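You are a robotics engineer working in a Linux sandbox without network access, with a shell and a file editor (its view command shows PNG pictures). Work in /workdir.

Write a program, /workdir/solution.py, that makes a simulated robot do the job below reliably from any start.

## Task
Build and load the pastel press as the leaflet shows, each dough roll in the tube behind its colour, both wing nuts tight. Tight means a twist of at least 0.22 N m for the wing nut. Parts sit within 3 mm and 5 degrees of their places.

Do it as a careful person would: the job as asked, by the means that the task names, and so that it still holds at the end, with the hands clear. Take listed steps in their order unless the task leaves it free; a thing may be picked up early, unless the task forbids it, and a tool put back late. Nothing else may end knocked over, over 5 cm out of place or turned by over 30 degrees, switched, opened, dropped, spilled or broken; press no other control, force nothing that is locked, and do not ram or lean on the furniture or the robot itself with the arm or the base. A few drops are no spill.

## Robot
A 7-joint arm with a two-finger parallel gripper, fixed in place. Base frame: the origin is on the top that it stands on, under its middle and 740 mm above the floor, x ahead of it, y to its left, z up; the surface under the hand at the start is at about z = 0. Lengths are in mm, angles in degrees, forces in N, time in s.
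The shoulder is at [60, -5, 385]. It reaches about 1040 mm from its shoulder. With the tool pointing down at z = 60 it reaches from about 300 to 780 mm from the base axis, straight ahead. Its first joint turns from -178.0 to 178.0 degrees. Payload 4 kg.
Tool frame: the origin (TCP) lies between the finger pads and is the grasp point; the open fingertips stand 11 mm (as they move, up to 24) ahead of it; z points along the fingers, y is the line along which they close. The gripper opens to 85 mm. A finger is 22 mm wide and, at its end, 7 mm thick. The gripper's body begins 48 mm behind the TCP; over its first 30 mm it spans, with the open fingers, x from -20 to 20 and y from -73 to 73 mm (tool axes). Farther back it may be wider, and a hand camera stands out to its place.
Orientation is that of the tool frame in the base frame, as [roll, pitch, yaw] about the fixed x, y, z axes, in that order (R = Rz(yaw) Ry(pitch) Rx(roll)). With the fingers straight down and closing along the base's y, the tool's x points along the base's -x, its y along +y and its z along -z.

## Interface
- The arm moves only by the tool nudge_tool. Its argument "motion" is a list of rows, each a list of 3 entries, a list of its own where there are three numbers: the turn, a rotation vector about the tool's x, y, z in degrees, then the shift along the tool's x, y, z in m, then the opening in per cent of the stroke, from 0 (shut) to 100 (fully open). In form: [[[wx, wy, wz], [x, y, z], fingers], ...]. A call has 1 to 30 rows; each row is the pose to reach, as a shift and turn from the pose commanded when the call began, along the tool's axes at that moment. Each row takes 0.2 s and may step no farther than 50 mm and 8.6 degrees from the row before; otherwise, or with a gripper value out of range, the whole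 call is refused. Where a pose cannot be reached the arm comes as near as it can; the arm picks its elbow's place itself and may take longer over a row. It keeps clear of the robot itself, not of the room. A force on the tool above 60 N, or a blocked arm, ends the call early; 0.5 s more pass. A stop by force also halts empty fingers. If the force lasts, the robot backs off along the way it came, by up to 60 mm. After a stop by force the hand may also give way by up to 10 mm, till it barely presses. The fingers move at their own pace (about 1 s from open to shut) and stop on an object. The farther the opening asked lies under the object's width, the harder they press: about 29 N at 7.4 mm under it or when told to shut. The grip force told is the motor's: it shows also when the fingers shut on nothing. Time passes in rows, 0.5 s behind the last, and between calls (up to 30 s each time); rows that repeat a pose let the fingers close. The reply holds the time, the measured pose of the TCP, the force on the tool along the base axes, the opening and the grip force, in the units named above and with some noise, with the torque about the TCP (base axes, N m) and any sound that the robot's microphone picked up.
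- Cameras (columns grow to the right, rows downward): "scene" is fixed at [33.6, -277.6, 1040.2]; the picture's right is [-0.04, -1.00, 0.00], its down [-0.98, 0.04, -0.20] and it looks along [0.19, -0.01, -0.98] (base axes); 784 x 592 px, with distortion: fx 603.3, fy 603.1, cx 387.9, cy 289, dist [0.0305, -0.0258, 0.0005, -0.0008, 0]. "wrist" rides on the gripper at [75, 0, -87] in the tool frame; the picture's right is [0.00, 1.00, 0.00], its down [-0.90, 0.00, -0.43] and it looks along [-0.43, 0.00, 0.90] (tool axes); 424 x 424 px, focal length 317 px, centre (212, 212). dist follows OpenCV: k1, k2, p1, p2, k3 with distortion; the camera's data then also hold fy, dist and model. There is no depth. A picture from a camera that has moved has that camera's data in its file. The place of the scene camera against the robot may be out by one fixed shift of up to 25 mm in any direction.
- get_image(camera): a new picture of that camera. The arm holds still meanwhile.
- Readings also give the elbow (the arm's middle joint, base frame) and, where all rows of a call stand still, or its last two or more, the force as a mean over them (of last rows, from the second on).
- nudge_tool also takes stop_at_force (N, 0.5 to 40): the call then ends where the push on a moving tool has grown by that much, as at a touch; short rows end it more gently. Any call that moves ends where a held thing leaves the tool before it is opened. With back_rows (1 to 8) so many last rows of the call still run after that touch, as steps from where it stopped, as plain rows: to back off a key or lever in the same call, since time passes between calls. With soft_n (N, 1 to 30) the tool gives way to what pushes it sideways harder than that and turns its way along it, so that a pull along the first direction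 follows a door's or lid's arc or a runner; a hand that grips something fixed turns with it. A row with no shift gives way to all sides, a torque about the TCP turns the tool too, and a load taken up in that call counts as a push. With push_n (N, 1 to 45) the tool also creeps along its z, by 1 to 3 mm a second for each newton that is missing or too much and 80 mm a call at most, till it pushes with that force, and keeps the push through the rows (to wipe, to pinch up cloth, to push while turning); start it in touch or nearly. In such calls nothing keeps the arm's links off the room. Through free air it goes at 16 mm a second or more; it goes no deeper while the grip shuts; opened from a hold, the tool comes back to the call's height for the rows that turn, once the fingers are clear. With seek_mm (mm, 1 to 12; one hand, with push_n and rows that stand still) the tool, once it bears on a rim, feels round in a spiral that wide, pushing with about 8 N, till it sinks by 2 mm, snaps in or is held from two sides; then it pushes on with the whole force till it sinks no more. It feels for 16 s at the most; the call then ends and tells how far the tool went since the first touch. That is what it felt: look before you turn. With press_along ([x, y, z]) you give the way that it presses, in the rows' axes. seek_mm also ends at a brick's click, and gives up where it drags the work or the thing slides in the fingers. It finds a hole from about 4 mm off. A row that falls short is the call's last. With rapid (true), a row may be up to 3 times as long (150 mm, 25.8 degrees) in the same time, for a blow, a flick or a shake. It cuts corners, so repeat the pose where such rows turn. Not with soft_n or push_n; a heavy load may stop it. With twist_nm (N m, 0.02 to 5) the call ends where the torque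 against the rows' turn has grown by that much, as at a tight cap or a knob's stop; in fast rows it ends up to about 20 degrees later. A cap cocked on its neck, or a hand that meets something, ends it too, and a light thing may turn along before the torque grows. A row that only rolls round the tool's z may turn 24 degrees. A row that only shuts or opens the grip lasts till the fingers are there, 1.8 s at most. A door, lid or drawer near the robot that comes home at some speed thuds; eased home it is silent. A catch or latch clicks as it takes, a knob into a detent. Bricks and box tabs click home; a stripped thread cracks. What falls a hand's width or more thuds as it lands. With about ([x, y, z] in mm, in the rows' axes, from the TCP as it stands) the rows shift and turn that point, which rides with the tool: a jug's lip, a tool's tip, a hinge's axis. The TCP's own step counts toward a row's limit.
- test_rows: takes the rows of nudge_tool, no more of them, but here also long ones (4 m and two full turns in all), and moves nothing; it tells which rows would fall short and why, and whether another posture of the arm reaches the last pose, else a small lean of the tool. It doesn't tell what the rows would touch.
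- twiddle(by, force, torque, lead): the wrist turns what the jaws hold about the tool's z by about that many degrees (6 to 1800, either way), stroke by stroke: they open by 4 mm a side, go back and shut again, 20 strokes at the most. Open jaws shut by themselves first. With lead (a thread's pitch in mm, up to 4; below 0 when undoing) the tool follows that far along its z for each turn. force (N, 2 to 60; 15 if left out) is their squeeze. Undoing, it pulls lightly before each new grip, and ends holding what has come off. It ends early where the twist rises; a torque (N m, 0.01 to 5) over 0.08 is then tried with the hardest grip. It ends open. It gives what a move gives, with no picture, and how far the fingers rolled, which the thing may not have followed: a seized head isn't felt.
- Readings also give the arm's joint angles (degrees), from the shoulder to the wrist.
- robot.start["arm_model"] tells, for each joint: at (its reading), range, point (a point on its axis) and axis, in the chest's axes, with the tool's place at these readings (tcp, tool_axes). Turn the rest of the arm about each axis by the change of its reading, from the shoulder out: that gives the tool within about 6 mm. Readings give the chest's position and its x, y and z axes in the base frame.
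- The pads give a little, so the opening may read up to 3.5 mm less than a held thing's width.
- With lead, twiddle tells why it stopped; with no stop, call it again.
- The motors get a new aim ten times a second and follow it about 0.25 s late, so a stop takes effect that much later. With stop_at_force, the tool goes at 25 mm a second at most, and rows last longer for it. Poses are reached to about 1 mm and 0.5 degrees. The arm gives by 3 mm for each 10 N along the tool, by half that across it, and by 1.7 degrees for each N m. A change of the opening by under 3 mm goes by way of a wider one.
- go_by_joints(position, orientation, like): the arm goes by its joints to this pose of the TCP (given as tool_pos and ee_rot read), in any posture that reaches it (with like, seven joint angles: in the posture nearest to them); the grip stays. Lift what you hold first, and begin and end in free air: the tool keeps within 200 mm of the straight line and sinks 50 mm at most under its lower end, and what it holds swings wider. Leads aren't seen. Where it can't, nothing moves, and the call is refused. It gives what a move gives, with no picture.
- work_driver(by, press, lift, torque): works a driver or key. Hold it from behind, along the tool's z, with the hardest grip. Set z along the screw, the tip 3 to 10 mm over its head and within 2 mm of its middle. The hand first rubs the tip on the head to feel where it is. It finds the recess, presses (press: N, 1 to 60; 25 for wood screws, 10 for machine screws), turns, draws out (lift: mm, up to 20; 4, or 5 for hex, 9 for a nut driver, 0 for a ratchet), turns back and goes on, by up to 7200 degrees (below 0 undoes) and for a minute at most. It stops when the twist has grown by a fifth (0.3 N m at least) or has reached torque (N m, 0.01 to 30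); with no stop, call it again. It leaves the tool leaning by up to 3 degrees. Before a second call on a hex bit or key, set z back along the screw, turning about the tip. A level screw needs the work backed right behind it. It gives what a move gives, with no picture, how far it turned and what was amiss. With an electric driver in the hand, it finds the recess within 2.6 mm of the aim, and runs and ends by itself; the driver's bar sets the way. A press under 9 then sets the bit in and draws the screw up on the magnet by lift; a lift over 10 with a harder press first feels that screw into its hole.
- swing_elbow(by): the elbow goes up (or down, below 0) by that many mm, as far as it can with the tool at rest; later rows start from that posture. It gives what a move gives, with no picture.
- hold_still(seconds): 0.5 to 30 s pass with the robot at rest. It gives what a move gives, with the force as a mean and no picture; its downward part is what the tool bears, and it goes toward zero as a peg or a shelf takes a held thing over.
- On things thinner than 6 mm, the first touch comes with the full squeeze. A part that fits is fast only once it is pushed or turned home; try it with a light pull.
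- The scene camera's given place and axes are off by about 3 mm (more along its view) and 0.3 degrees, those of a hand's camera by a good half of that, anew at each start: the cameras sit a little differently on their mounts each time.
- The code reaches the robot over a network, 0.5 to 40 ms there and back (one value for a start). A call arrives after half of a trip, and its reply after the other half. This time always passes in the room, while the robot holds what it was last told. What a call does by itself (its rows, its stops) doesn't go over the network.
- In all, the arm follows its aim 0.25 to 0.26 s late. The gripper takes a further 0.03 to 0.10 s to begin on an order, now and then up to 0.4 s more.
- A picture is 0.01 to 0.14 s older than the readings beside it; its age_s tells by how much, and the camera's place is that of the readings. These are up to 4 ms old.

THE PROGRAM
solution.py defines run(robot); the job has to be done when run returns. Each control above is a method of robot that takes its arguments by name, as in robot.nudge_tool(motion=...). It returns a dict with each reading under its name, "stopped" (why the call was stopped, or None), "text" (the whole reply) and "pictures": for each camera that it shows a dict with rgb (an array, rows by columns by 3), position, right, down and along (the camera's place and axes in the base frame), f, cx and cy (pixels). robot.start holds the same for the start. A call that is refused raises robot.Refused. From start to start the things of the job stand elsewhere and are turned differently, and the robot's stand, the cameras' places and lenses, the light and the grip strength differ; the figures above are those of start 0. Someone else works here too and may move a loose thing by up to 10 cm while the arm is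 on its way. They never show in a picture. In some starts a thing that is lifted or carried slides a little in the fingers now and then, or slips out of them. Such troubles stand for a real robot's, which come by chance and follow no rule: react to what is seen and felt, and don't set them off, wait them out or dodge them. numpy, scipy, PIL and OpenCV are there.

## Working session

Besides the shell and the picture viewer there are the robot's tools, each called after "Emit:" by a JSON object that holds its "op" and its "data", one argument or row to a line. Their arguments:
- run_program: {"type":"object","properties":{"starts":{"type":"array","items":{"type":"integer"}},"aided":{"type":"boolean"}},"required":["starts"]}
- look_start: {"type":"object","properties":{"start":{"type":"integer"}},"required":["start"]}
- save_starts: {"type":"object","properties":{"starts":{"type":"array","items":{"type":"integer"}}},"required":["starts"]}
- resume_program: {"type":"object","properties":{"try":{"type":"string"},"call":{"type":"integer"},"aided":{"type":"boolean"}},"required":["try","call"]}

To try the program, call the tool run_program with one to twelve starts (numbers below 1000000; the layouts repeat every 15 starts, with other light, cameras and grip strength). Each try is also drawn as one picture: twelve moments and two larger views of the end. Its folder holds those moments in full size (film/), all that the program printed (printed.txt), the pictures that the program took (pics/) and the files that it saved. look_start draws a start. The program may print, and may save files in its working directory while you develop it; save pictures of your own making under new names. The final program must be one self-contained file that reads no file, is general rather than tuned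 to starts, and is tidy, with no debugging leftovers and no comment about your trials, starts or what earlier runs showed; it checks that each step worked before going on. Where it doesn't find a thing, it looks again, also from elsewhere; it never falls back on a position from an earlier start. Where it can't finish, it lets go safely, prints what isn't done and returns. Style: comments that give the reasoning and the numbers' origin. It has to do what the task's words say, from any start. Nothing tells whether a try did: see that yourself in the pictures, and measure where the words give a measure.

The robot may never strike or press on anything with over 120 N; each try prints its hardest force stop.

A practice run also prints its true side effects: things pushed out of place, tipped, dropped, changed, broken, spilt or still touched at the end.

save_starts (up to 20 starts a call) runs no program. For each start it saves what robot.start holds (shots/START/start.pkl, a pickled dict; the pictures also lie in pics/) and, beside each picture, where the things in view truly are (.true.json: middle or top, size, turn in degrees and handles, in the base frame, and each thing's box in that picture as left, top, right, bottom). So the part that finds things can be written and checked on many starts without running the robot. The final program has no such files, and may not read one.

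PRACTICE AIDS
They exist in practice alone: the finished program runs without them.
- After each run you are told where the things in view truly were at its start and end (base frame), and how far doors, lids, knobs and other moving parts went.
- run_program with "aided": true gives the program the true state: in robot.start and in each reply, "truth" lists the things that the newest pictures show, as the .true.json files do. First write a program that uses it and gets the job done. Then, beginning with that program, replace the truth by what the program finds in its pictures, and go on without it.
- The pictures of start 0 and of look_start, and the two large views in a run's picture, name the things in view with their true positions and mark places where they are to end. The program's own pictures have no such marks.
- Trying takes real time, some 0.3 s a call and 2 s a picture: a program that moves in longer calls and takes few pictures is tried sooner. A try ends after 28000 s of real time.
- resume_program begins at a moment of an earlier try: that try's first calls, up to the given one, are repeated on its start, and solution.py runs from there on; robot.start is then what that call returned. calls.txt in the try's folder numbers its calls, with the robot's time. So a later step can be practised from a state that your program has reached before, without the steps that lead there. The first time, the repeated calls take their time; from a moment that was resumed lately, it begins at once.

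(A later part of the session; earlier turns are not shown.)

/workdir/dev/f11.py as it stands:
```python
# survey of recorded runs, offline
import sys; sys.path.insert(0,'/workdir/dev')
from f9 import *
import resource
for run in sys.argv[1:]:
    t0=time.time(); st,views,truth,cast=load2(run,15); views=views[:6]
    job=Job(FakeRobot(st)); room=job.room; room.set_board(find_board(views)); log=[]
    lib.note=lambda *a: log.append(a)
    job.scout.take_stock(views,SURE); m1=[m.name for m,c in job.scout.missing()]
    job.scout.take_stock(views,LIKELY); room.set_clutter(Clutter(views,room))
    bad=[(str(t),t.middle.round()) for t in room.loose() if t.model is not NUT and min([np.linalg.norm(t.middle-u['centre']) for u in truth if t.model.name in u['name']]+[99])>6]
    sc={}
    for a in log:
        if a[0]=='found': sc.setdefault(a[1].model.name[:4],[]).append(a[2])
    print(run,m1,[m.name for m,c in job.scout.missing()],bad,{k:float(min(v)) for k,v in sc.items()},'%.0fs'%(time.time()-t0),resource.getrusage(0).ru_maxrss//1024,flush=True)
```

```bash
cd /workdir && cat src/75_gripping.py; (timeout 3000 python3 dev/stress.py "range(0,8)" > v/stress.txt 2>&1 &) ; (timeout 3000 python3 dev/f11.py 019_start60 019_start61 019_start62 019_start63 019_start64 019_start66 019_start67 019_start69 019_start72 019_start74 > v/f11.txt 2>&1 &)
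```

```text
# ---------------------------------------------------------------------------
# Gripping: which grip lets the hand take a part here and leave it there.
# ---------------------------------------------------------------------------

HOVER = 65.0            # this far back from a grip, the part is in the middle of the picture
LIFT = 28.0             # takes any part clear of the rack, or of what it leans on
# Costs of grips count about one for each degree that the hand leans at both ends of the way.
EASY = 60.0
DETOUR = 25.0           # setting a part down on the way to change the grip
AT_EASE = 450.0         # this far from the shoulder, the hand can lean most freely
GENTLY = 4.5            # a squeeze of about 12 N, which doesn't dent the dough


class Face:
    """Where the pads bear on a part: either side of it along y, on a patch of its x and z.

    The fingers stay over floor, to clear the table and the part's seat, and off a range of z in
    which the part is wider. They are asked to close by squeeze more than the width. The patch may
    lie off the part's middle by any of the offsets. A face across the part has a frame of its own,
    and on a skew one the pads bear that far to either side of the middle.
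    """

    def __init__(self, width, half, z, floor, squeeze=8.0, offsets=(0,), wider=None, frame=np.eye(4), skew=0):
        self.width, self.floor, self.squeeze, self.offsets, self.frame = width, floor, squeeze, offsets, frame
        self.middle = np.array([0, 0, np.mean(z)])
        self.patches = [self.points(half, (z[0] + 0.5, z[1] - 0.5)) + side * skew * X for side in (-1, 1)]
        self.shunned = self.points(PAD_HALF - 2, wider) if wider else np.zeros((0, 3))

    @staticmethod
    def points(half, z):
        return np.stack(np.meshgrid(np.linspace(-half, half, 7), [0], np.linspace(*z, 12)), -1).reshape(-1, 3)

    def grip(self, tilt, floors):
        """The tool's pose, leaning by tilt, that has most of the patch on the pads, and that share."""
        tip, axes = fingertip(self.width), turn(Y, 180 - tilt)[:3, :3]
        spots = np.array([(x, 0, tip - depth) for depth in range(2, 15) for x in range(-8, 9, 2)])
        origins = self.middle - spots @ axes.T
        one, other, shunned = ((np.abs(p[..., 0]) < PAD_HALF + 0.5) & (p[..., 2] < tip) for p in
                               ((points - origins[:, None]) @ axes for points in self.patches + [self.shunned]))
        shares = np.minimum(one.mean(1), other.mean(1)) * ~shunned.any(1)
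        corners = origins[:, None] + np.array([(-PAD_HALF, 0, tip), (PAD_HALF, 0, tip)]) @ axes.T
        for up, level in floors:
            shares *= (apply(self.frame, corners) @ up).min(1) >= level
        best = np.argmax(shares - 0.004 * np.abs(spots[:, 0]) + 0.002 * spots[:, 2])
        return self.frame @ pose(origins[best], axes), shares[best]


def ends(model, squeeze=8.0):
    """The face by which a lying round part is taken from end to end."""
    length = model.size[2]
    return Face(length, 5, (-5, 5), 2, squeeze, frame=shift(0, 0, length / 2) @ turn(X, 90))


# A nut can be taken from tip to tip, with the pads upright even where a wing dips.
WING_TIPS = [Face(47, 2.5 if dip else 5, (12, 20), 1.2, frame=turn(Z, 90 + dip), skew=0.27 * dip) for dip in (0, -15, 15)]
# A part goes into the press held by its first face. The others only get it out of a corner.
FACES = {
    SLAB: [Face(50, 11, (5, 16), 5.5, offsets=range(-60, 61, 15))],
    BLOCK: [Face(44, 11, (4, 22), 4, offsets=range(-90, 91, 18))],
    BAR: [Face(30, 11, (3, 16), 3, offsets=range(-72, 73, 18))],
    TUBE: [Face(22, 2, (36, 55), 28), Face(22, 2, (18, 37), 3), ends(TUBE)],
    ROLL: [Face(15, 2, (20, 38), 18, GENTLY), Face(15, 2, (10, 28), 3, GENTLY), ends(ROLL, GENTLY)],
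    RAM: [Face(22, 2, (26, 40), 20), Face(15, 2, (3, 21), 3, wider=(23.5, 42)), ends(RAM)],
    NUT: [Face(22, 2, (1, NUT_HEIGHT), 2.5), Face(5, 4, (14, 23), 13.5, squeeze=5, offsets=(-20, 20)), *WING_TIPS],
}


def twins(model, T):
    """Poses in which a part fills the same space; a lying one keeps its y level."""
    if not model.is_round:
        both = [T, T @ turn(Z, 180)]
        return both if model is not NUT or T[2, 2] > 0.9 else [min(both, key=lambda U: U[2, 1])]
    if abs(T[2, 2]) > 0.9:
        return [T @ turn(Z, spin) for spin in range(0, 360, 15)]
    T = T @ turn(Z, heading(-T[2, :2]))
    return [T] if model is RAM else [T, T @ shift(0, 0, model.size[2]) @ turn(X, 180)]


def releases(model, face, T):
    """Poses in which a part may be let go so as to end at T.

    A nut that is being stood up may still be tipped by 33 degrees on its rim: up to 50 it rocks upright.
    """
    rims = (-11, 11) if face in WING_TIPS and T[2, 2] > 0.9 else ()
    poses = twins(model, T)
    return poses + [U @ shift(0, y, 0) @ turn(X, -3 * y) @ shift(0, -y, 0) for U in poses for y in rims]


def handy_stances(model):
    """The ways in which a part is set down on purpose: upright or on its side, never on its head."""
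    return [(rest, period) for rest, period in STANCES[model] if rest[2, 2] > -0.5][:2]


class Seat:
    """Where a part is to go: at an offset from a holder, into which it slides for the last entry mm.

    It is let go drop mm short of there. A seat in the press has the part that belongs in it, and
    may have a hidden part as its floor.
    """

    def __init__(self, holder, offset, model=None, entry=0.0, drop=0.0, colour=None, floor=None):
        self.holder, self.offset, self.entry, self.drop, self.floor = holder, offset, entry, drop, floor
        self.part = model and Thing(model, self.T, colour)

    @property
    def T(self):
        return self.holder.T @ self.offset

    def raised(self, height):
        """The motion that takes the part from its seat to that height over it."""
        return pose(self.holder.T[:3, 2] * height)


class Grip:
    """A way to take a part: the part's pose, the tool's pose in it, and how far to open for it."""

    def __init__(self, face, T, G, opening):
        self.face, self.T, self.G, self.opening = face, T, G, opening


class Planner:
    def __init__(self, arm, room):
        self.arm, self.room = arm, room
        self.memory = {}        # of costs, while nothing in the room changes
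        self.failed = []        # poses of the tool at which a grip came to nothing

    def remembered(self, cost, thing, face, tool, G, *more):
        key = cost, thing, tool.round(3).tobytes(), G.round(3).tobytes()
        if key not in self.memory:
            self.memory[key] = cost(thing, face, tool, G, *more)
        return self.memory[key]

    def strain(self, T):
        """A cost for leaning, for a slanting view, and for joints near their limits."""
        lean = angle_between(T[:3, 2], -Z)
        slack = self.room.kinematics.slack(T) if lean < 62 else 0
        if slack <= 0:
            return np.inf
        return 0.6 * lean + 0.2 * angle_between(T[:3, :3] @ MOUNT[:3, 2], -Z) + 0.6 * max(20 - slack, 0)

    def crowding(self, tool, load, *but):
        """A cost for things close beside the hand; what is just under the fingers doesn't count."""
        # The leaflets' places are only known to a centimetre.
        leaflets = self.room.clutter.distance(apply(tool, load.points.reshape(-1, 3))).min()
        return 3 * max(9 - self.room.gap(shift(0, 0, 7) @ tool, load, *but), 0) + 3 * max(16 - leaflets, 0)

    def pick_cost(self, thing, face, tool, G):
        """The cost of gripping with the tool there, and the opening to come with."""
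        room, carried = self.room, Load(face.width, thing, G)
        lifted = [shift(0, 0, height) @ tool for height in (0, LIFT / 2, LIFT)]
        if room.free(lifted, Load(face.width), 0.8, thing):
            approach = [tool @ shift(0, 0, -back) for back in (0, 10, 24, 42, HOVER)]
            for play, cost in ((7.0, 0), (3.5, 8)):
                load = Load(face.width + 2 * play)
                if room.free(approach, load, 1.5) and room.way_up(approach[-1], load) and room.way_up(lifted[-1], carried):
                    cost += sum(max(30 - apart(tool, T), 0) for T in self.failed)
                    return cost + self.crowding(tool, load, thing), face.width + 2 * play
        return np.inf, None

    def place_cost(self, thing, face, tool, G, seat):
        """The cost of leaving the thing in its seat with the tool there."""
        room, opened = self.room, Load(face.width + 9)
        descent = [seat.raised(height) @ tool for height in np.linspace(seat.drop, seat.entry + LIFT, 6)]
        retreat = [descent[0] @ shift(0, 0, -back) for back in (0, 10, 24, 45)]
        if (room.free(descent, Load(face.width), 0.8, thing) and room.free(retreat, opened, 0.8, thing)
                and room.way_up(descent[-1], Load(face.width, thing, G)) and room.way_up(retreat[-1], opened)):
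            return self.crowding(descent[0], opened, thing)
        return np.inf

    def best_place(self, thing, face, G, seat, limit=np.inf):
        """The best twin of the seated pose for that grip, as (cost, turn from the seat), if under the limit."""
        best = limit, None
        # A leaning hand feels its way into a seat less well than an upright one.
        options = [(1.5 * self.strain(seat.raised(seat.drop) @ T @ G), T) for T in releases(thing.model, face, seat.T)]
        for cost, T in sorted(options, key=lambda option: option[0]):
            if cost >= best[0]:
                break
            cost += self.remembered(self.place_cost, thing, face, T @ G, G, seat)
            if cost < best[0]:
                best = cost, inverse(seat.T) @ T
        return best

    def grips(self, model, face, stances, rough):
        """Grips that keep the fingers off the ground in these poses of the part, with their costs."""
        floors = []
        for T in stances:
            up = twins(model, T)[0][2, :3]
            floor = min(face.floor, 3.5) if rough and model.radius > 40 else face.floor
            floors.append((Z, floor) if up[2] > 0.9 else (up, (model.surface @ up).min() + min(floor, 2)))
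        may_lie = model.is_round or model is NUT and stances[0][2, 2] < 0.9
        tilts = (0, 10, 20, 30, 38, 45, 52, 65, 80, 90, 105, 120, 130, 140, 150, 180) if may_lie else range(-56, 57, 8)
        # Just to be moved, a flat part may be taken with the pads a little askew on its sides.
        rolls = (0, -6, 6, -10, 10) if rough and model.radius > 40 else (0,)
        for tilt in tilts:
            known = []
            # On uneven ground the fingers have to stay higher.
            for more in (0, 2.5, 5):
                G, share = face.grip(tilt, [(up, level + more) for up, level in floors])
                if share < (0.75 if face in WING_TIPS[1:] else 0.4) or any(np.allclose(G, other) for other in known):
                    continue
                known.append(G)
                for offset, roll, flip in product(face.offsets, rolls[:1 if more else None],
                                                  (0, 180) if may_lie and tilt % 180 else (0,)):
                    askew = shift(offset, 0, 3.5 + face.width / 2 * np.sin(np.radians(abs(roll)))) @ turn(X, roll)
                    H = askew @ shift(0, 0, -3.5) @ G @ turn(Z, flip)
                    blind = not rough and not self.shows_slip(model, H)
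                    yield 25 * (1 - share) + more + 0.35 * abs(offset) + 5 * abs(roll) + 30 * blind, H

    def shows_slip(self, model, G):
        """Whether the camera sees an end or a hole of the part in that grip, which tell how far it slid."""
        camera = Camera(G @ MOUNT, self.arm.lens.focal, self.arm.lens.centre, self.arm.lens.size)
        points = model.points[(np.abs(model.tangents[:, 0]) < 0.7) & (model.points[:, 2] > model.size[2] - 1)]
        # The fingers and the palm hide what lies beyond the grip.
        ahead = apply(inverse(G), points)[:, 0] > -PAD_HALF
        return model.radius < 40 or (ahead & camera.inside(camera.project(points), 15)).sum() >= 8

    def plan(self, thing, seat, limit=np.inf):
        """The best grip to take the thing to the seat with, as (cost, grip), if under the limit."""
        model, rough = thing.model, seat.holder is self.room.board
        best, poses, options = (limit, None), twins(model, thing.T), []
        for rank, face in enumerate(FACES[model][:None if rough else 1]):
            goals = releases(model, face, seat.raised(seat.drop) @ seat.T)
            for cost, G in self.grips(model, face, (thing.T, seat.T), rough):
                cost += 20 * (rank > 1)     # the last resort
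                # A nut is turned about the tool's own axis.
                if cost < limit and (rough or model is not NUT or G[2, 2] < -0.9999):
                    least = 1.5 * min(self.strain(T @ G) for T in goals)
                    if cost + least < limit:
                        picks = sorted(((self.strain(T @ G), T) for T in poses), key=lambda pick: pick[0])
                        options.append((cost + least + picks[0][0], cost, least, face, G, picks))
        for bound, cost, least, face, G, picks in sorted(options, key=lambda option: option[0]):
            if bound >= best[0]:
                break
            placing = None
            for strain, T in picks:
                if cost + strain + (placing or least) >= best[0]:
                    break
                picking, opening = self.remembered(self.pick_cost, thing, face, T @ G, G)
                if opening:
                    placing = placing or self.best_place(thing, face, G, seat)[0]
                    total = cost + strain + picking + placing
                    total += 0.01 * np.abs(self.room.kinematics.joints(T @ G) - self.arm.joints).max()
                    if total < best[0]:
                        best = total, Grip(face, T, G, opening)
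        return best

    def spots(self, thing, rest, period, shunned=None):
        """Roomy seats on the bare table or board, well away from the shunned thing, the handiest first."""
        room, model = self.room, thing.model
        places = Map(room.board.T, (-520, 521), (-280, 121), 20).places.reshape(-1, 3)
        if shunned:
            away = np.linalg.norm((places - shunned.middle)[:, :2], axis=1)
            places = places[away > shunned.model.radius + model.radius + 70]
        solids = room.fixed[:len(STAND)] + room.fixed[-1:] + room.solids(thing, room.board)
        free = np.min([s.distance(places * (1, 1, 0) + z * Z) for s in solids for z in (14, 80)], 0)
        out = np.linalg.norm((places - room.kinematics.shoulder)[:, :2], axis=1)
        costs = np.abs(out - AT_EASE) + 0.15 * np.linalg.norm(places - thing.middle, axis=1) - 2 * np.minimum(free, model.radius + 70)
        taken = []
        for place in places[np.argsort(costs)[:300]]:
            if len(taken) < 5 and all(np.linalg.norm(place - other) > 70 for other in taken):
                seats = []
                for yaw in range(0, period or 1, 30):
                    T = flat_pose(*place[:2], 0, heading(place) + yaw) @ rest
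                    points = apply(T, model.surface)
                    rim = np.vstack([points + apply(turn(Z, a), 12 * X) for a in range(0, 360, 90)])
                    levels = room.levels(rim, thing)
                    points += levels.max() * Z
                    if (np.ptp(levels) < 0.5 and levels.max() < BOARD_TOP + 2 and room.clutter.is_bare(rim).all()
                            and min(s.distance(points).min() for s in solids) > 25):
                        seats.append(Seat(room.board, inverse(room.board.T) @ shift(0, 0, levels.mean()) @ T))
                taken += [place] * bool(seats)
                yield from seats

    def onward(self, thing, stop, seat, limit):
        """The cost of going on from a stop to the seat; a part that lies there may be stood up first."""
        here, thing.T = thing.T, stop.T
        cost = self.plan(thing, seat, limit)[0]
        if abs(stop.T[2, 2]) < 0.9:
            cost = min(cost, self.detour(thing, seat, STANCES[thing.model][0], cost)[0])
        thing.T = here
        return cost

    def detour(self, thing, seat, stance, limit):
        """The best stop on the table in that stance, as (cost, grip, stop), if under the limit."""
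        best = limit, None, None
        for n, stop in enumerate(self.spots(thing, *stance)):
            if best[0] < DETOUR + EASY and best[1] or best[0] < np.inf and n >= 6:
                break
            # Setting a part down on the table asks for no precision, so that leg counts less.
            first, grip = self.plan(thing, stop, (best[0] - DETOUR) / 0.3)
            if grip:
                first = DETOUR + 0.3 * first
                cost = first + self.onward(thing, stop, seat, best[0] - first)
                if cost < best[0] - 1:
                    best = cost, grip, stop
        return best

    def choose(self, thing, seat):
        """(cost, grip, where to): the seat, or a stop on the table where the grip can be changed."""
        self.memory = {}
        best = *self.plan(thing, seat), seat
        # The wrist turns a part over by a quarter at a time, so a ram on its head is laid down first.
        for stance in handy_stances(thing.model):
            if best[0] > EASY and best[2] is seat:
                best = min(best, self.detour(thing, seat, stance, best[0]), key=lambda option: option[0])
        return best

    def aside(self, thing, hindered):
        """(grip, stop) for taking a thing out of the way of another, or (None, None)."""
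        self.memory, best = {}, (np.inf, None, None)
        for stance in handy_stances(thing.model):
            if not best[1]:
                for stop in islice(self.spots(thing, *stance, hindered), 12):
                    cost, grip = self.plan(thing, stop, best[0] - 5)
                    if grip:
                        best = cost, grip, stop
        return best[1:]

    def neighbour(self, thing, seat):
        """(part, grip, stop) for clearing away a part that leaves the hand no room at the thing, or None."""
        room, points = self.room, apply(thing.T, thing.model.surface)
        gaps = {t: min(s.distance(points).min() for s in t.solids()) for t in room.loose() if t is not thing}
        near = sorted((t for t in gaps if gaps[t] < 60), key=gaps.get)
        things, room.things = room.things, [t for t in room.things if t not in near]
        would_help = near and self.choose(thing, seat)[1]
        room.things = things
        moves = ((t, *self.aside(t, thing)) for t in near if would_help)
        return next((move for move in moves if move[1]), None)
```

```bash
cd /workdir && cat src/80_handling.py src/82_sliding.py
```

```text
# ---------------------------------------------------------------------------
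# Handling: taking a part up, and leaving it on the table or in the press.
# ---------------------------------------------------------------------------

# Where a part is aimed at each attempt, in mm from its seat: a hole takes it from about 1.3 mm off.
# The first number is along the camera's view, where the measures are least sure.
ATTEMPTS = ((0, 0), (0, 0), (1.2, 0), (-1.2, 0), (0, 1.2), (0, -1.2))
SEATED = 2.2            # by touch a part's height is known this well; the lowest rim is 4 mm high


class Handler:
    def __init__(self, scout, planner):
        self.scout, self.planner, self.finder = scout, planner, scout.finder
        self.hand, self.arm, self.room = scout.hand, scout.arm, scout.room

    def pick(self, thing, grip):
        """Takes the thing up. False if a last look shows it elsewhere, so that the grip has to be chosen anew."""
        arm, hand, face = self.arm, self.hand, grip.face
        thing.T = grip.T
        hover = grip.T @ grip.G @ shift(0, 0, -HOVER)
        arm.set_fingers(grip.opening)
        hand.travel(hover)
        view = hand.picture()
        score = self.finder.refine([view], thing, (7, 5, 3, 2, 1.5, 1.5))
        note('hover', thing, score, np.r_[difference(grip.T, thing.T)], truly(thing))  #dev
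        show('hover', view, [thing])  #dev
        # A white or grey plank is easily taken for a strip of a leaflet.
        is_doubtful = score < (PLAIN if thing.model in (SLAB, BAR) else SURE)
        if is_doubtful:
            thing.T = grip.T
            self.scout.confirm(thing)
        tool = thing.T @ grip.G
        if apart(tool, grip.T @ grip.G) > 2.5:
            return False
        if is_doubtful:
            hand.travel(hover)
        self.planner.failed.append(tool)        # till it has worked
        hand.go(tool @ shift(0, 0, -45))
        if not (hand.feel(tool @ shift(0, 0, -4), 5, 5) and hand.feel(tool, 5, 2)):
            raise Trouble(f"the hand met something on its way to the {thing}")
        # Closing centres the part between the pads and turns it flat against them; other misses stay.
        (x, _, z), (_, tilt, _) = difference(tool, arm.T)
        arm.set_fingers(face.width - face.squeeze)
        note('closed', arm.opening, arm.force, np.r_[difference(tool, arm.T)])  #dev
        hand.held, hand.grip, hand.face = thing, grip.G @ shift(x, 0, z) @ turn(Y, tilt), face
        hand.bumped = False
        is_gripped = hand.holding() and arm.opening < face.width + 3
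        # Taken by another than its first face, a part is all but hidden, and it is only going to be set down.
        if not (is_gripped and (hand.see_grip(hand.picture(), lifted=False) or face is not FACES[thing.model][0])):
            hand.let_go()
            raise Trouble(f"the fingers didn't close right on the {thing}")
        # The heaviest part weighs 8 N.
        if not hand.feel(shift(0, 0, LIFT) @ arm.aim, 25, 5):
            hand.let_go()
            raise Trouble(f"the {thing} is caught on something")
        note('lifted', arm.opening, arm.force, arm.torque)  #dev
        self.planner.failed.pop()
        return True

    def set_down(self, stop, twin):
        """Leaves the held part at a stop on the table, by touch."""
        hand, thing = self.hand, self.hand.held
        hand.travel(stop.raised(LIFT) @ stop.T @ twin @ hand.grip)
        hand.see_grip(hand.picture())
        home = stop.T @ twin @ hand.grip
        if hand.feel(stop.raised(8) @ home, 2.5, 3):
            hand.feel(stop.raised(-6) @ home, 2.5, 1)
        note('set down', np.r_[difference(home, self.arm.T)], self.arm.force)  #dev
        thing.T, thing.is_propped = stop.T, False
        hand.let_go()

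    def move(self, thing, grip, stop):
        """Takes a thing to a stop on the table, unless a last look shows it elsewhere."""
        twin = self.planner.best_place(thing, grip.face, grip.G, stop)[1]
        if self.pick(thing, grip):
            self.set_down(stop, twin)
            if grip.face in WING_TIPS:
                self.scout.inspect(thing, [])   # a nut rocks or rolls once it is let go

    def put_aside(self):
        """Sets the held part down wherever and however that is easiest."""
        hand, thing = self.hand, self.hand.held
        self.planner.memory, best = {}, (np.inf, None, None)
        for stance in STANCES[thing.model]:
            for stop in islice(self.planner.spots(thing, *stance), 12):
                stop.drop = 4       # in case it has slid up between the fingers
                cost, twin = self.planner.best_place(thing, hand.face, hand.grip, stop, best[0])
                if twin is not None:
                    best = cost, stop, twin
        if best[1] is None:
            raise Trouble(f"there is no place to set the {thing} down")
        self.set_down(*best[1:])

    def vantage(self, over):
        """The pose near that one from which the camera sees most of the press past the held part."""
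        hand, base = self.hand, self.room.press[0]
        ahead, aside = unit(over[:3, 0] * (1, 1, 0)), unit(over[:3, 1] * (1, 1, 0))
        steps = [(x, y) for x in (0, 30) for y in (-55, 55)] if hand.held.model.radius > 40 else []
        load, best = hand.load(), (-1, over)
        for T in [over] + [pose(x * ahead + y * aside + 15 * Z) @ over for x, y in steps]:
            if self.room.free([T], load, 10):
                camera = hand.camera(T)
                points = apply(base.T, BASE.contour(apply(inverse(base.T), camera.eye))[0])
                best = max(best, (camera.sees(points, self.room.solids(hand.held)).sum(), T), key=lambda entry: entry[0])
        return best[1]

    def aim(self, seat, twin):
        """Measures the held part and its seat in one picture, so that the camera's errors cancel."""
        hand, holder, thing = self.hand, seat.holder, self.hand.held
        before = hand.grip
        for is_last in (False, True):
            hand.travel(self.vantage(seat.raised(seat.entry + LIFT) @ seat.T @ twin @ hand.grip))
            view = hand.picture()
            if not hand.see_grip(view):
                raise Trouble(f"the {thing} doesn't lie right in the fingers")
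            if self.scout.see_press(view) or is_last:
                break
            self.scout.measure_press()
        if holder.model is not BASE:
            # The block has half a millimetre of play on the studs, and a tube as much in the block.
            T = fit([view], holder.model, holder.T, (0.8, 0.8, 0.05, 0.03, 0.03, 0.3),
                    self.room.solids(holder, thing), (3, 2, 1.5, 1.5))
            note('holder', np.r_[difference(holder.T, T)])  #dev
            holder.T = T
        show('aim', view, self.room.press)  #dev
        tool = seat.T @ twin @ hand.grip
        if apart(before, hand.grip) > 3 and self.planner.place_cost(thing, hand.face, tool, hand.grip, seat) == np.inf:
            raise Trouble(f"the {thing} has turned in the fingers")

    def height(self, seat, home):
        """How far the held part is over its seat, if it is seated with the tool at home."""
        return (self.arm.T - home)[:3, 3] @ seat.holder.T[:3, 2]

    def descend(self, seat, home, stages):
        """Goes down by stages (height, force, mm a row); False if the part met something."""
        return all(self.hand.feel(seat.raised(height) @ home, force, step)
                   for height, force, step in stages if height < self.height(seat, home) - 0.5)

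    def lower(self, seat, home):
        """Lets the held part down into its seat by touch and leaves it there; False if it is stopped short."""
        arm, thing, up = self.arm, self.hand.held, seat.holder.T[:3, 2]
        # Slowly past the rim, faster along the way in, and slowly to the floor.
        stages = [(seat.entry + 3, 4, 3), (seat.entry - 4, 3, 0.6), (max(seat.drop, 4), 5, 3), (seat.drop or -6, 4, 1)]
        self.hand.go(seat.raised(seat.entry + 15) @ home)
        untouched = self.descend(seat, home, stages)
        # A roll is too soft to be rubbed round a rim.
        if not untouched and self.height(seat, home) > seat.drop + SEATED and thing.model is not ROLL:
            note('blocked', self.height(seat, home), arm.force)  #dev
            arm.yield_to([(0 * Z, 0 * Z)] * 3, push_n=8, seek_mm=3, press_along=list(-up @ arm.T[:3, :3]))
            self.hand.mind_the_part()
            height = self.height(seat, home)
            note('seek', height, arm.stopped, np.r_[difference(seat.raised(height) @ home, arm.T)])  #dev
            if SEATED < height < seat.entry - 2:
                home = pose(arm.T[:3, 3] - height * up, home[:3, :3])
                untouched = self.descend(seat, home, stages)
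        note('down', self.height(seat, home), untouched, arm.force, np.r_[difference(home, arm.T)][:2])  #dev
        if self.height(seat, home) < seat.drop + SEATED and (seat.drop or not untouched):
            self.room.forget(thing)
            self.hand.let_go()
            return True
        self.hand.go(seat.raised(seat.entry + LIFT - self.height(seat, home)) @ arm.aim, 6)
        if untouched:
            self.room.forget(seat.floor)
            raise Trouble(f"there is nothing under the {thing}")
        return False

    def insert(self, seat, twin, enter):
        """Brings the held part into its seat by the motion enter, measuring anew after each miss."""
        hand, thing = self.hand, self.hand.held
        for attempt, (x, y) in enumerate(ATTEMPTS):
            if attempt == 2:
                self.scout.measure_press()
            self.aim(seat, twin)
            home = seat.T @ twin @ hand.grip
            if enter(seat, pose(apply(turn(Z, heading(home[:3, 1]) + 90), (x, y, 0))) @ home):
                return
            hand.bumped = True
        raise Trouble(f"the {thing} doesn't go in")


# ---------------------------------------------------------------------------
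# Sliding: the base is dragged by a stud where the arm can't work upright over
# it, and a part that has fallen into a corner is pushed out of it.
# ---------------------------------------------------------------------------

ROOMY, CRAMPED = 10.0, 2.0      # the slack that is aimed for, and the least that will do
STUD_OPENING = 28.0


class Slider:
    def __init__(self, handler):
        self.handler, self.scout = handler, handler.scout
        self.hand, self.arm, self.room = handler.hand, handler.arm, handler.room

    def slacks(self, T):
        """The arm's slack with the tool upright over the tubes and studs of a base at T."""
        kinematics = self.room.kinematics
        places = [(x, 0, TUBE_TOP) for x in BORES] + [(x, 0, STUD_TOP) for x in STUDS]
        tools = [T @ pose(place) @ turn(Y, 180) for place in places]
        return np.array([kinematics.slack(kinematics.centred(tool)) for tool in tools])

    @staticmethod
    def dragged(T, stud, move):
        """The base's pose after that stud has been moved: the other end trails behind."""
        near, far = apply(T, stud * X), apply(T, -stud * X)
        return moved_about(T, near, np.r_[move, 0, 0, heading(near + move - far) - heading(near - far)])

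    def drags(self):
        """The moves of a stud that help, as (stud, move, the loose parts in their way), the best first."""
        room, base = self.room, self.room.press[0]
        foot, options = BASE.surface[BASE.surface[:, 2] < SLAB_TOP], []
        shortfall = np.maximum(ROOMY - self.slacks(base.T), 0).mean()
        for stud, way, length in product(STUDS, range(0, 360, 20), range(10, 51, 10)):
            move = apply(turn(Z, way), length * X)
            cost = np.maximum(ROOMY - self.slacks(self.dragged(base.T, stud, move)), 0).mean() + 0.06 * length
            if cost < shortfall:
                options.append((cost, stud, move))
        solids = STAND + room.fixed[-1:] + room.rack.solids()
        # It slides up and down the board's edge if it lies across that already, but can't climb it.
        if room.levels(apply(base.T, foot), *room.press).max() < 1:
            solids += room.board.solids()

        def meets(swept, solids):
            return any(s.distance(swept).min() < min(s.distance(apply(base.T, foot)).min() - 0.5, 10) for s in solids)

        for _, stud, move in sorted(options, key=lambda option: option[0]):
            swept = np.vstack([apply(self.dragged(base.T, stud, share * move), foot) for share in (0.25, 0.5, 0.75, 1)])
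            if not meets(swept, solids):
                yield stud, move, [thing for thing in room.loose() if meets(swept, thing.solids())]

    def stud_grip(self, stud, move):
        """The tool's pose for dragging that stud, or None. A low grip tips the base least."""
        room, load, options = self.room, Load(STUD_OPENING), []
        for z, lean, bearing in product((75, 90, 105, 125), range(-40, 41, 10), range(0, 360, 20)):
            tool = room.press[0].T @ flat_pose(stud, 0, z, bearing) @ turn(Y, 180 + lean)
            slack = min(room.kinematics.slack(T) for T in (tool, pose(move) @ tool))
            if slack > 0:
                options.append((z + abs(lean) + 2 * max(20 - slack, 0), tool))
        for _, tool in sorted(options, key=lambda option: option[0]):
            approach = [tool @ shift(0, 0, -back) for back in (0, 12, 28, 45, HOVER)]
            onward = straight(tool, pose(move) @ tool) + [pose(move) @ T for T in approach]
            if room.free(approach, load, 4) and room.free(onward, load, 6, *room.press) and room.way_up(approach[-1], load):
                return tool
        return None

    def drag(self, stud, move, tool):
        arm, hand, room = self.arm, self.hand, self.room
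        G = inverse(room.press[0].T) @ tool
        arm.set_fingers(STUD_OPENING)
        hand.travel(tool @ shift(0, 0, -HOVER))
        self.scout.see_press(hand.picture())
        if not hand.feel(room.press[0].T @ G, 5, 4):
            raise Trouble("the hand met something on its way to a stud")
        arm.set_fingers(0)
        start, width = arm.T, arm.opening
        if width > 6:
            arm.line(pose(move) @ arm.aim, 3, stop_at_force=30)
            room.move_press(self.dragged(room.press[0].T, stud, (arm.T - start)[:3, 3] * (1, 1, 0)))
        note('dragged', stud, move, width, arm.opening, (arm.T - start)[:3, 3], arm.force, arm.torque, arm.stopped)  #dev
        arm.set_fingers(STUD_OPENING)
        hand.go(arm.T @ shift(0, 0, -HOVER))
        self.scout.measure_press()

    def improve(self):
        """Makes a drag that sweeps nothing away, or else clears a part out of the way of one."""
        drags, base = list(self.drags()), self.room.press[0]
        for stud, move, _ in [drag for drag in drags if not drag[2]][:12]:
            tool = self.stud_grip(stud, move)
            if tool is not None:
                self.drag(stud, move, tool)
                return True
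        for thing in dict.fromkeys(thing for drag in drags[:12] for thing in drag[2]):
            grip, stop = self.handler.planner.aside(thing, base)
            note('cramped, so clearing', thing, bool(grip))  #dev
            if grip:
                self.handler.move(thing, grip, stop)
                return True
        return False

    def make_room(self):
        """Slides the press no farther than is needed, if at all. If it can't be, the hand has to lean."""
        for _ in range(6):
            if self.slacks(self.room.press[0].T).min() > CRAMPED or not self.improve():
                return

    def pushes(self, thing, along):
        """The level moves that give a part more room and drive it into nothing but those along, the best first."""
        room, points = self.room, apply(thing.T, thing.model.surface) + 2 * Z
        solids, options = STAND + [room.clutter] + room.solids(thing, room.board, *along), []

        def gaps(solids, move):
            return np.min([solid.distance(points + move) for solid in solids], 0)

        # It may slide off the board's edge, but can't climb it.
        limits = [(group, min(gaps(group, 0).min(), 4) - 1.5) for group in (solids, room.board.solids())]
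        for way in range(0, 360, 10):
            for length in range(10, 121, 10):
                move = apply(turn(Z, way), length * X)
                if room.clutter.is_bare(points + move).mean() < 0.9 or any(gaps(g, move).min() < least for g, least in limits):
                    break
                out = np.linalg.norm((thing.middle + move - room.kinematics.shoulder)[:2])
                cost = 0.08 * length + 0.03 * abs(out - AT_EASE) - np.minimum(gaps(solids, move), 35).mean()
                options += [(cost, move)] * (length > 20)
        return [move for _, move in sorted(options, key=lambda option: option[0])]

    def pusher(self, thing, along, move):
        """The tool's pose from which the shut fingers push the part's middle through the move, or None."""
        room, load, ahead = self.room, Load(0), unit(move)
        points = apply(thing.T, thing.model.surface)
        points = points[np.abs((points - thing.middle) @ np.cross(Z, ahead)) < 9]
        behind = ((points - thing.middle) @ ahead).min()
        top = points[(points - thing.middle) @ ahead < behind + 8, 2].max()
        # The shut fingers are 22 by 27 mm across. They push as low as they can, so as not to tip it.
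        for depth, lean, roll in product((12, 8, 4), (0, 15, -15, 30, 45), range(0, 360, 90)):
            tip = thing.middle + (behind - 17) * ahead
            tool = flat_pose(*tip[:2], top - depth, heading(ahead)) @ turn(Y, 180 - lean) @ turn(Z, roll)
            tool = tool @ shift(0, 0, -fingertip(0))
            approach, end = [tool @ shift(0, 0, -back) for back in (0, 10, 24, 42, HOVER)], pose(move) @ tool
            if (room.free(approach, load, 1.5) and room.free(straight(tool, end, 10), load, 1.5, thing, *along)
                    and room.way_up(approach[-1], load) and room.way_up(end @ shift(0, 0, -45), load)):
                return tool
        return None

    def push_out(self, thing):
        """Pushes a part that can't be gripped out of its corner; if need be, small loose ones go along."""
        room = self.room
        small = [t for t in room.loose() if t.model.radius < 40 and not room.in_rack(t)]
        options = ((move, self.pusher(thing, along, move)) for along in ([], small) for move in self.pushes(thing, along)[:60])
        move, tool = next((option for option in options if option[1] is not None), (None, None))
        note('push out', thing, move, tool is not None and tool[:3, 2:].T)  #dev
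        if tool is not None:
            self.arm.set_fingers(0)
            self.hand.travel(tool @ shift(0, 0, -HOVER))
            if self.hand.feel(tool, 5, 4):
                # The heaviest part weighs 8 N, so with more than 10 it is caught.
                self.hand.feel(pose(move) @ tool, 10, 4)
                note('pushed', (self.arm.T - tool)[:3, 3], self.arm.force, self.arm.stopped)  #dev
```

```bash
cd /workdir && cat src/85_nuts.py src/90_job.py; cat dev/sab.py
```

```text
# ---------------------------------------------------------------------------
# The wing nuts: started by the hub, then turned by the wings.
# ---------------------------------------------------------------------------

CAUGHT = 4.5            # how far a nut is on its stud after the first turn, as counted by the turns that are left
SNUG = 0.12             # N m: four times the scatter of the readings, so a sure sign of the bar
TIGHT = 0.38            # N m: what is asked, and five times that scatter on top
ROUND_WINGS = 58.0      # an opening at which the fingers pass the wings' tips, 48 mm apart
ROUND_HUB = 28.0        # one at which they stand clear of the hub, and their edges drive the wings
LEAD = 46.0             # how far the wings are then ahead of the line between the pads


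class Screwer:
    def __init__(self, handler):
        self.handler, self.scout = handler, handler.scout
        self.hand, self.arm, self.room = handler.hand, handler.arm, handler.room
        self.rolled = 0.0       # from the pose in which the last joint is in the middle of its range

    def face(self, seat):
        """Turns a nut's seat so that the hand can go half a turn either way from it."""
        upright = turn(Y, 180)
        seat.offset = inverse(seat.holder.T) @ self.room.kinematics.centred(seat.T @ upright) @ upright

    def roll_to(self, angle):
        calls = int(abs(angle - self.rolled) / 180 + 0.99)
        for left in range(calls, 0, -1):
            self.rolled += self.arm.roll((angle - self.rolled) / left, 22)

    def thread(self, seat, home):
        """Turns the held nut onto its stud and leaves it there; False if the thread doesn't take it."""
        arm, hand, handler = self.arm, self.hand, self.handler
        # A good turn passes the thread's start wherever that is. It begins half a turn back.
        hand.go(seat.raised(seat.entry + 20) @ home)
        self.rolled = 0
        self.roll_to(-195)
        home = seat.T @ turn(Z, -self.rolled) @ inverse(seat.T) @ home
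        hand.go(seat.raised(seat.entry + 15) @ home)
        if not handler.descend(seat, home, [(seat.entry + 3, 3, 3), (-4, 3, 1)]):
            note('on stud', handler.height(seat, home), arm.force, arm.joints[[2, 6]])  #dev
            for _ in range(3):
                self.rolled += arm.roll(128, 13, push_n=4, twist_nm=SNUG + 0.03)
                note('threading', self.rolled, handler.height(seat, home), arm.force, arm.torque, arm.joints[[2, 6]], arm.stopped and arm.stopped[:40])  #dev
                hand.mind_the_part()
                if arm.stopped:
                    self.roll_to(-195)      # it runs hard, so it sits askew and is undone again
                    break
            # Pushing has left the arm's order 1.5 mm too deep; that is taken back first.
            arm.yield_to([(0 * Z, -1.5 * Z)] * 3)
        # A light pull tells whether the thread holds it.
        is_held = not hand.feel(arm.aim @ shift(0, 0, -9), 5, 0.6)
        note('pulled', is_held, handler.height(seat, home))  #dev
        if is_held:
            seat.offset = seat.offset @ turn(Z, -self.rolled)
            self.room.forget(hand.held)
            hand.let_go()
        else:
            hand.go(seat.raised(seat.entry + LIFT - handler.height(seat, home)) @ arm.aim, 6)
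        self.roll_to(0)
        return is_held

    def come_round(self, nut):
        """Brings the open fingers down round a nut. Gives the tool's pose in the base's frame."""
        hand, base = self.hand, self.room.press[0]
        # The fingertips stay 6 mm over the bar, and so beside the wings all the way down.
        x, y, _ = apply(inverse(base.T), nut.T[:3, 3])
        place = base.T @ shift(x, y, BAR_TOP + 6 + fingertip(NUT.size[0])) @ turn(Y, 180)
        place = inverse(base.T) @ self.room.kinematics.centred(place)
        self.arm.set_fingers(ROUND_WINGS)
        hand.travel(base.T @ place @ shift(0, 0, -HOVER))
        if not self.scout.see_press(hand.picture()):
            self.scout.measure_press()
            hand.travel(base.T @ place @ shift(0, 0, -HOVER))
        if not hand.feel(base.T @ place, 5, 5):
            raise Trouble("the hand met something on its way to a wing nut")
        self.rolled = 0
        return place

    def leave(self, place):
        self.arm.set_fingers(ROUND_WINGS)
        self.roll_to(0)
        self.hand.go(self.room.press[0].T @ place @ shift(0, 0, -45))

    def feels(self, nut):
        """Whether the fingers find a nut on that stud; steel on steel is hard to see."""
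        place = self.come_round(nut)
        self.arm.set_fingers(13)
        is_there = self.arm.opening > 17
        self.leave(place)
        return is_there

    def take_wings(self, nut, place, behind):
        """Shuts the fingers that many degrees behind the wings' tips, with half a turn of the wrist left."""
        base = self.room.press[0]
        # The pads close along the tool's y.
        wings = heading((inverse(base.T @ place) @ nut.T)[:3, 0]) - 90
        self.arm.set_fingers(ROUND_WINGS)
        self.roll_to((wings - behind) % 180 - 180)
        self.hand.go(base.T @ place @ turn(Z, self.rolled))
        self.arm.set_fingers(ROUND_HUB)

    def is_on_tips(self):
        return self.arm.opening > 40

    def count(self, nut, place, turned):
        """Notes a turn of the hand, and so of the nut."""
        self.rolled += turned
        wings = heading((place @ turn(Z, self.rolled + 90 + (0 if self.is_on_tips() else LEAD)))[:3, 0])
        height = BAR_TOP + PITCH * (self.to_go(nut) - turned) / 360
        nut.T = self.room.press[0].T @ flat_pose(*place[:2, 3], height, wings)

    def to_go(self, nut):
        """How many degrees the nut has to turn till it meets the bar."""
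        return 360 * (apply(inverse(self.room.press[0].T), nut.T[:3, 3])[2] - BAR_TOP) / PITCH

    def run_down(self, nut, short):
        """Turns a nut in strokes till it is that many degrees short of the bar, or snug."""
        if self.to_go(nut) < short + 5:
            return
        arm, base, place = self.arm, self.room.press[0], self.come_round(nut)
        for _ in range(int(self.to_go(nut) / 170) + 2):
            # Held by the tips, the nut follows without play, so that its turns can be counted.
            self.take_wings(nut, place, 0)
            closed, was_on_tips = arm.T, self.is_on_tips()
            turned = arm.roll(min(self.to_go(nut) - short, 180), 15, twist_nm=SNUG)
            note('stroke', turned, was_on_tips, arm.opening, arm.torque[2], (arm.T - closed)[:3, 3], arm.stopped and arm.stopped[:40])  #dev
            if turned > 150 and was_on_tips and self.is_on_tips():
                # Half a turn carries the gripping tool to the stud's other side: the stud is midway.
                miss = (arm.T + closed)[:3, 3] / 2 - (base.T @ place)[:3, 3]
                self.room.move_press(pose(0.7 * miss * (1, 1, 0)) @ base.T)
            self.count(nut, place, turned)
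            if self.to_go(nut) < short + 5 or arm.stopped and self.to_go(nut) < 360:
                break
        self.leave(place)

    def pull_up(self, nut, twist):
        """Turns a nut till it takes that twist.

        Pads on the tips may slip from 0.2 N m on, so here their edges drive the wings. A stop by
        torque comes late and then pulls back, so the twist is read at rest between small steps.
        """
        arm, place = self.arm, self.come_round(nut)
        reading, small_steps = 0.0, 0
        for _ in range(80):
            if self.is_on_tips() or self.rolled > 96:
                self.take_wings(nut, place, LEAD + 25)
                turned, small_steps = 0.0, 0
            elif small_steps > 0:
                # On a seated nut a degree adds about 0.05 N m.
                turned = arm.roll(np.clip((twist - reading) / 0.05, 1, 4), 2)
            else:
                turned = arm.roll(84, 3, twist_nm=SNUG)
            self.count(nut, place, turned)
            reading = -arm.torque @ arm.T[:3, 2]
            note('fine', turned, reading, arm.opening, arm.force, self.to_go(nut), arm.stopped and arm.stopped[:40])  #dev
            if turned and reading > twist:
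                break
            small_steps = 4 if turned and (arm.stopped or reading > SNUG / 2) else small_steps - 1
        self.leave(place)
        if reading <= twist:
            raise Trouble("a wing nut doesn't get tight")
        # The count may be out by a third of a turn.
        if self.to_go(nut) > 480:
            raise Trouble("a wing nut is stuck short of the bar")

    def tighten(self, first, second):
        """Brings both nuts down on the bar, then tightens them in turn.

        The bar lies on the rams, between the studs, and tips till both nuts bear on it. So the
        first waits just over it, and neither is tightened before the other is there.
        """
        self.run_down(first, 15)
        self.run_down(second, 150)
        for nut, twist in ((second, SNUG), (first, TIGHT), (second, TIGHT), (first, TIGHT)):
            self.pull_up(nut, twist)


# ---------------------------------------------------------------------------
# The job: the leaflet's steps, and setting things right after a mishap.
# ---------------------------------------------------------------------------

MISHAPS_IN_A_ROW, MISHAPS_IN_ALL = 12, 40


class Job:
    def __init__(self, robot):
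        self.arm = Arm(robot)
        self.room = Room(self.arm.kinematics)
        self.hand = Hand(self.arm, self.room)
        self.scout = Scout(self.hand)
        self.planner = Planner(self.arm, self.room)
        self.handler = Handler(self.scout, self.planner)
        self.slider = Slider(self.handler)
        self.screwer = Screwer(self.handler)
        self.steps = []         # the seats of each of the leaflet's steps
        self.tight = False
        _S['job'] = self  #dev

    def read_the_leaflet(self):
        """Finds everything and lays out the steps; the base's chips tell where each roll goes."""
        colours = self.scout.read_chips(self.scout.survey())
        base = self.room.press[0]
        slab = Seat(base, shift(0, 0, PLATE_TOP), SLAB, entry=4)
        block = Seat(base, shift(0, 0, SLAB_TOP), BLOCK, entry=STUD_TOP - SLAB_TOP)
        tubes = [Seat(block.part, shift(x, 0, 0), TUBE, entry=BLOCK_TOP - SLAB_TOP) for x in BORES]
        # The fingers can't follow a roll into its tube, so it slides the last 39 mm by itself.
        rolls = [Seat(tube.part, np.eye(4), ROLL, entry=TUBE_TOP - SLAB_TOP, drop=39, colour=colour)
                 for tube, colour in zip(tubes, colours)]
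        rams = [Seat(roll.holder, shift(0, 0, ROLL_TOP - SLAB_TOP), RAM, entry=TUBE_TOP - ROLL_TOP, floor=roll.part)
                for roll in rolls]
        bar = Seat(base, shift(0, 0, RAM_TOP), BAR, entry=STUD_TOP - RAM_TOP)
        nuts = [Seat(base, shift(x, 0, STUD_TOP - CAUGHT), NUT, entry=CAUGHT) for x in STUDS]
        self.steps = [[slab], [block], tubes, rolls, rams, [bar], nuts]

    def pending(self):
        """The empty seats of the first step that isn't done."""
        empty = ([seat for seat in step if seat.part not in self.room.press] for step in self.steps)
        return next(filter(None, empty), [])

    def choose(self):
        """The handiest part that is due, or one that is in its way; its grip; and its seat or a stop."""
        pairs = []
        for thing in self.room.loose():
            seats = [s for s in self.pending() if (s.part.model, s.part.colour) == (thing.model, thing.colour)]
            if seats and thing.model is NUT:
                self.screwer.face(seats[0])
            pairs += [(thing, seat) for seat in seats[:1]]
        if not pairs:
            raise Trouble(f"no {self.pending()[0].part} is to be found")
        self.planner.memory = {}
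        for thing, seat in sorted(pairs, key=lambda pair: self.planner.plan(*pair)[0]):
            cost, grip, stop = self.planner.choose(thing, seat)
            note('--', thing, cost, stop is seat, grip and grip.G[:3, 2:].T)  #dev
            if grip:
                return thing, grip, stop
        move = self.planner.neighbour(thing, seat)
        note('-- neighbour', move and move[0])  #dev
        if move:
            return move
        snap('nogrip', thing.T)  #dev
        if not self.scout.inspect(thing, []):
            self.scout.doubt(thing)
            raise Trouble(f"the {thing} isn't where it was")
        _, grip, stop = self.planner.choose(thing, seat)
        if grip:
            return thing, grip, stop
        self.slider.push_out(thing)
        raise Trouble(f"the {thing} can't be gripped where it is")

    def put_one_in(self):
        """Puts a part into one of the pending seats, changing the grip on the way if need be."""
        handler = self.handler
        for _ in range(12):
            thing, grip, seat = self.choose()
            if seat.part is None:
                handler.move(thing, grip, seat)
                continue
            twin = self.planner.best_place(thing, grip.face, grip.G, seat)[1]
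            if not handler.pick(thing, grip):
                continue
            handler.insert(seat, twin, self.screwer.thread if thing.model is NUT else handler.lower)
            # A nut has shown by the pull that it is on; a doubtful view of another part is followed by two more.
            if not (self.take_over(seat, 0 if thing.model is NUT else 1) or self.take_over(seat, 2)):
                raise Trouble(f"the {thing} doesn't sit in its place")
            return
        raise Trouble(f"no good grip is to be had on the {thing}")

    def take_over(self, seat, checks):
        """Counts the seat's part as in the press if it is found there, checked that many times."""
        part = seat.part
        part.T = seat.T
        if part.model is NUT:
            is_seated = not checks or self.screwer.feels(part)
        else:
            is_seated = self.scout.shows_roll(part) if part.model is ROLL else self.scout.shows_seated(part, checks)
        if is_seated:
            self.room.add(part)
            self.room.press.append(part)
        return is_seated

    def go_on(self):
        """Does the next thing that is due."""
        if not self.steps:
            return self.read_the_leaflet()
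        self.slider.make_room()
        if self.pending():
            return self.put_one_in()
        self.screwer.tighten(*(seat.part for seat in self.steps[-1]))
        self.tight = True

    def free_the_hand(self):
        """Sets down what the hand still holds, and takes it out from among the parts."""
        arm, hand = self.arm, self.hand
        if hand.holding():
            self.handler.put_aside()
        elif hand.held:
            self.room.forget(hand.held)
            hand.held = None
        if hand.load().lowest(arm.T) < SAFE_LEVEL:
            arm.line(arm.aim @ shift(0, 0, -45), 12)

    def recover(self):
        """After a mishap nothing is taken on trust: the table is looked over again."""
        near = self.arm.T[:3, 3]
        self.free_the_hand()
        if self.steps:
            # A part that slipped out over its seat may have fallen into it.
            for seat in self.pending():
                if (seat.part.model, seat.part.colour) in self.scout.missing():
                    self.take_over(seat, 2)
            self.scout.review(near)

    def do(self):
        """Works through the steps; gives up only when mishaps keep coming."""
        in_a_row = in_all = 0
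        while not self.tight and in_a_row <= MISHAPS_IN_A_ROW and in_all <= MISHAPS_IN_ALL:
            try:
                if in_a_row:
                    self.recover()
                snap('step', None)  #dev
                self.go_on()
                in_a_row = 0
            # A ValueError is a fit that an odd picture has left with nothing to work on.
            except (Trouble, ValueError) as trouble:
                note('TROUBLE', trouble, '' if isinstance(trouble, Trouble) else _tb.format_exc())  #dev
                print(f"Mishap: {trouble}.")
                in_a_row, in_all = in_a_row + 1, in_all + 1

    def stand_clear(self):
        """Leaves nothing in the hand, and the hand over everything."""
        try:
            self.free_the_hand()
        except Trouble:
            # With no free place to be reached, the part is let down where it is.
            self.arm.line(shift(0, 0, -self.hand.load().lowest(self.arm.T)) @ self.arm.aim, 4, stop_at_force=4)
            self.arm.set_fingers(self.arm.opening + 9)
            self.hand.held = None
        self.hand.rise(SAFE_LEVEL + 40)

    def undone(self):
        parts = [str(seat.part) for step in self.steps for seat in step if seat.part not in self.room.press]
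        return ", ".join((parts if self.steps else ["all parts"]) + ["tightening the wing nuts"] * (not self.tight))


def run(robot):
    job = Job(robot)
    try:
        job.do()
    finally:
        job.stand_clear()
        print(f"Not done: {job.undone()}." if job.undone() else "The press is built and loaded, both wing nuts tight.")

# ---- development only: parts are let fall in mid-carry, to practise the recovery ----
import sys as _sys
_plain=_Log.__getattr__
_budget={'tube':[1,0.3],'roll':[1,0.35],'ram':[1,0.35],'wing nut':[2,0.5],'slab':[1,0.25],'block':[1,0.25],'bar':[1,0.4]}
def _ga(s,name):
    g=_plain(s,name)
    if name!='nudge_tool': return g
    def h(**kw):
        job=_S.get('job'); held=job and job.hand.held; m=kw['motion']
        rng=_S.setdefault('rng',np.random.default_rng(int(abs(s.start['pictures']['scene']['rgb'].astype(int).sum()))))
        fr=_sys._getframe(); names=[]
        while fr: names.append(fr.f_code.co_name); fr=fr.f_back
        if held and 'travel' in names and 'straighten' not in names and len(m)>=10 and len(kw)==1:
            b=_budget[held.model.name]
            if b[0] and rng.random()<b[1]:
                b[0]-=1; k=int(rng.integers(2,len(m)-3)); f=m[0][2]
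                g(motion=m[:k]+[[r,v,min(f+25,100)] for r,v,_ in m[k:k+3]])
                rep=dict(g(motion=[[[0,0,0],[0,0,0],f]]*2)); rep['stopped']='the held thing left the tool'
                note('LET FALL',held,np.array(rep['tool_pos'])); return rep
        return g(**kw)
    return h
_Log.__getattr__=_ga
Screwer.tighten=lambda *a:None
```

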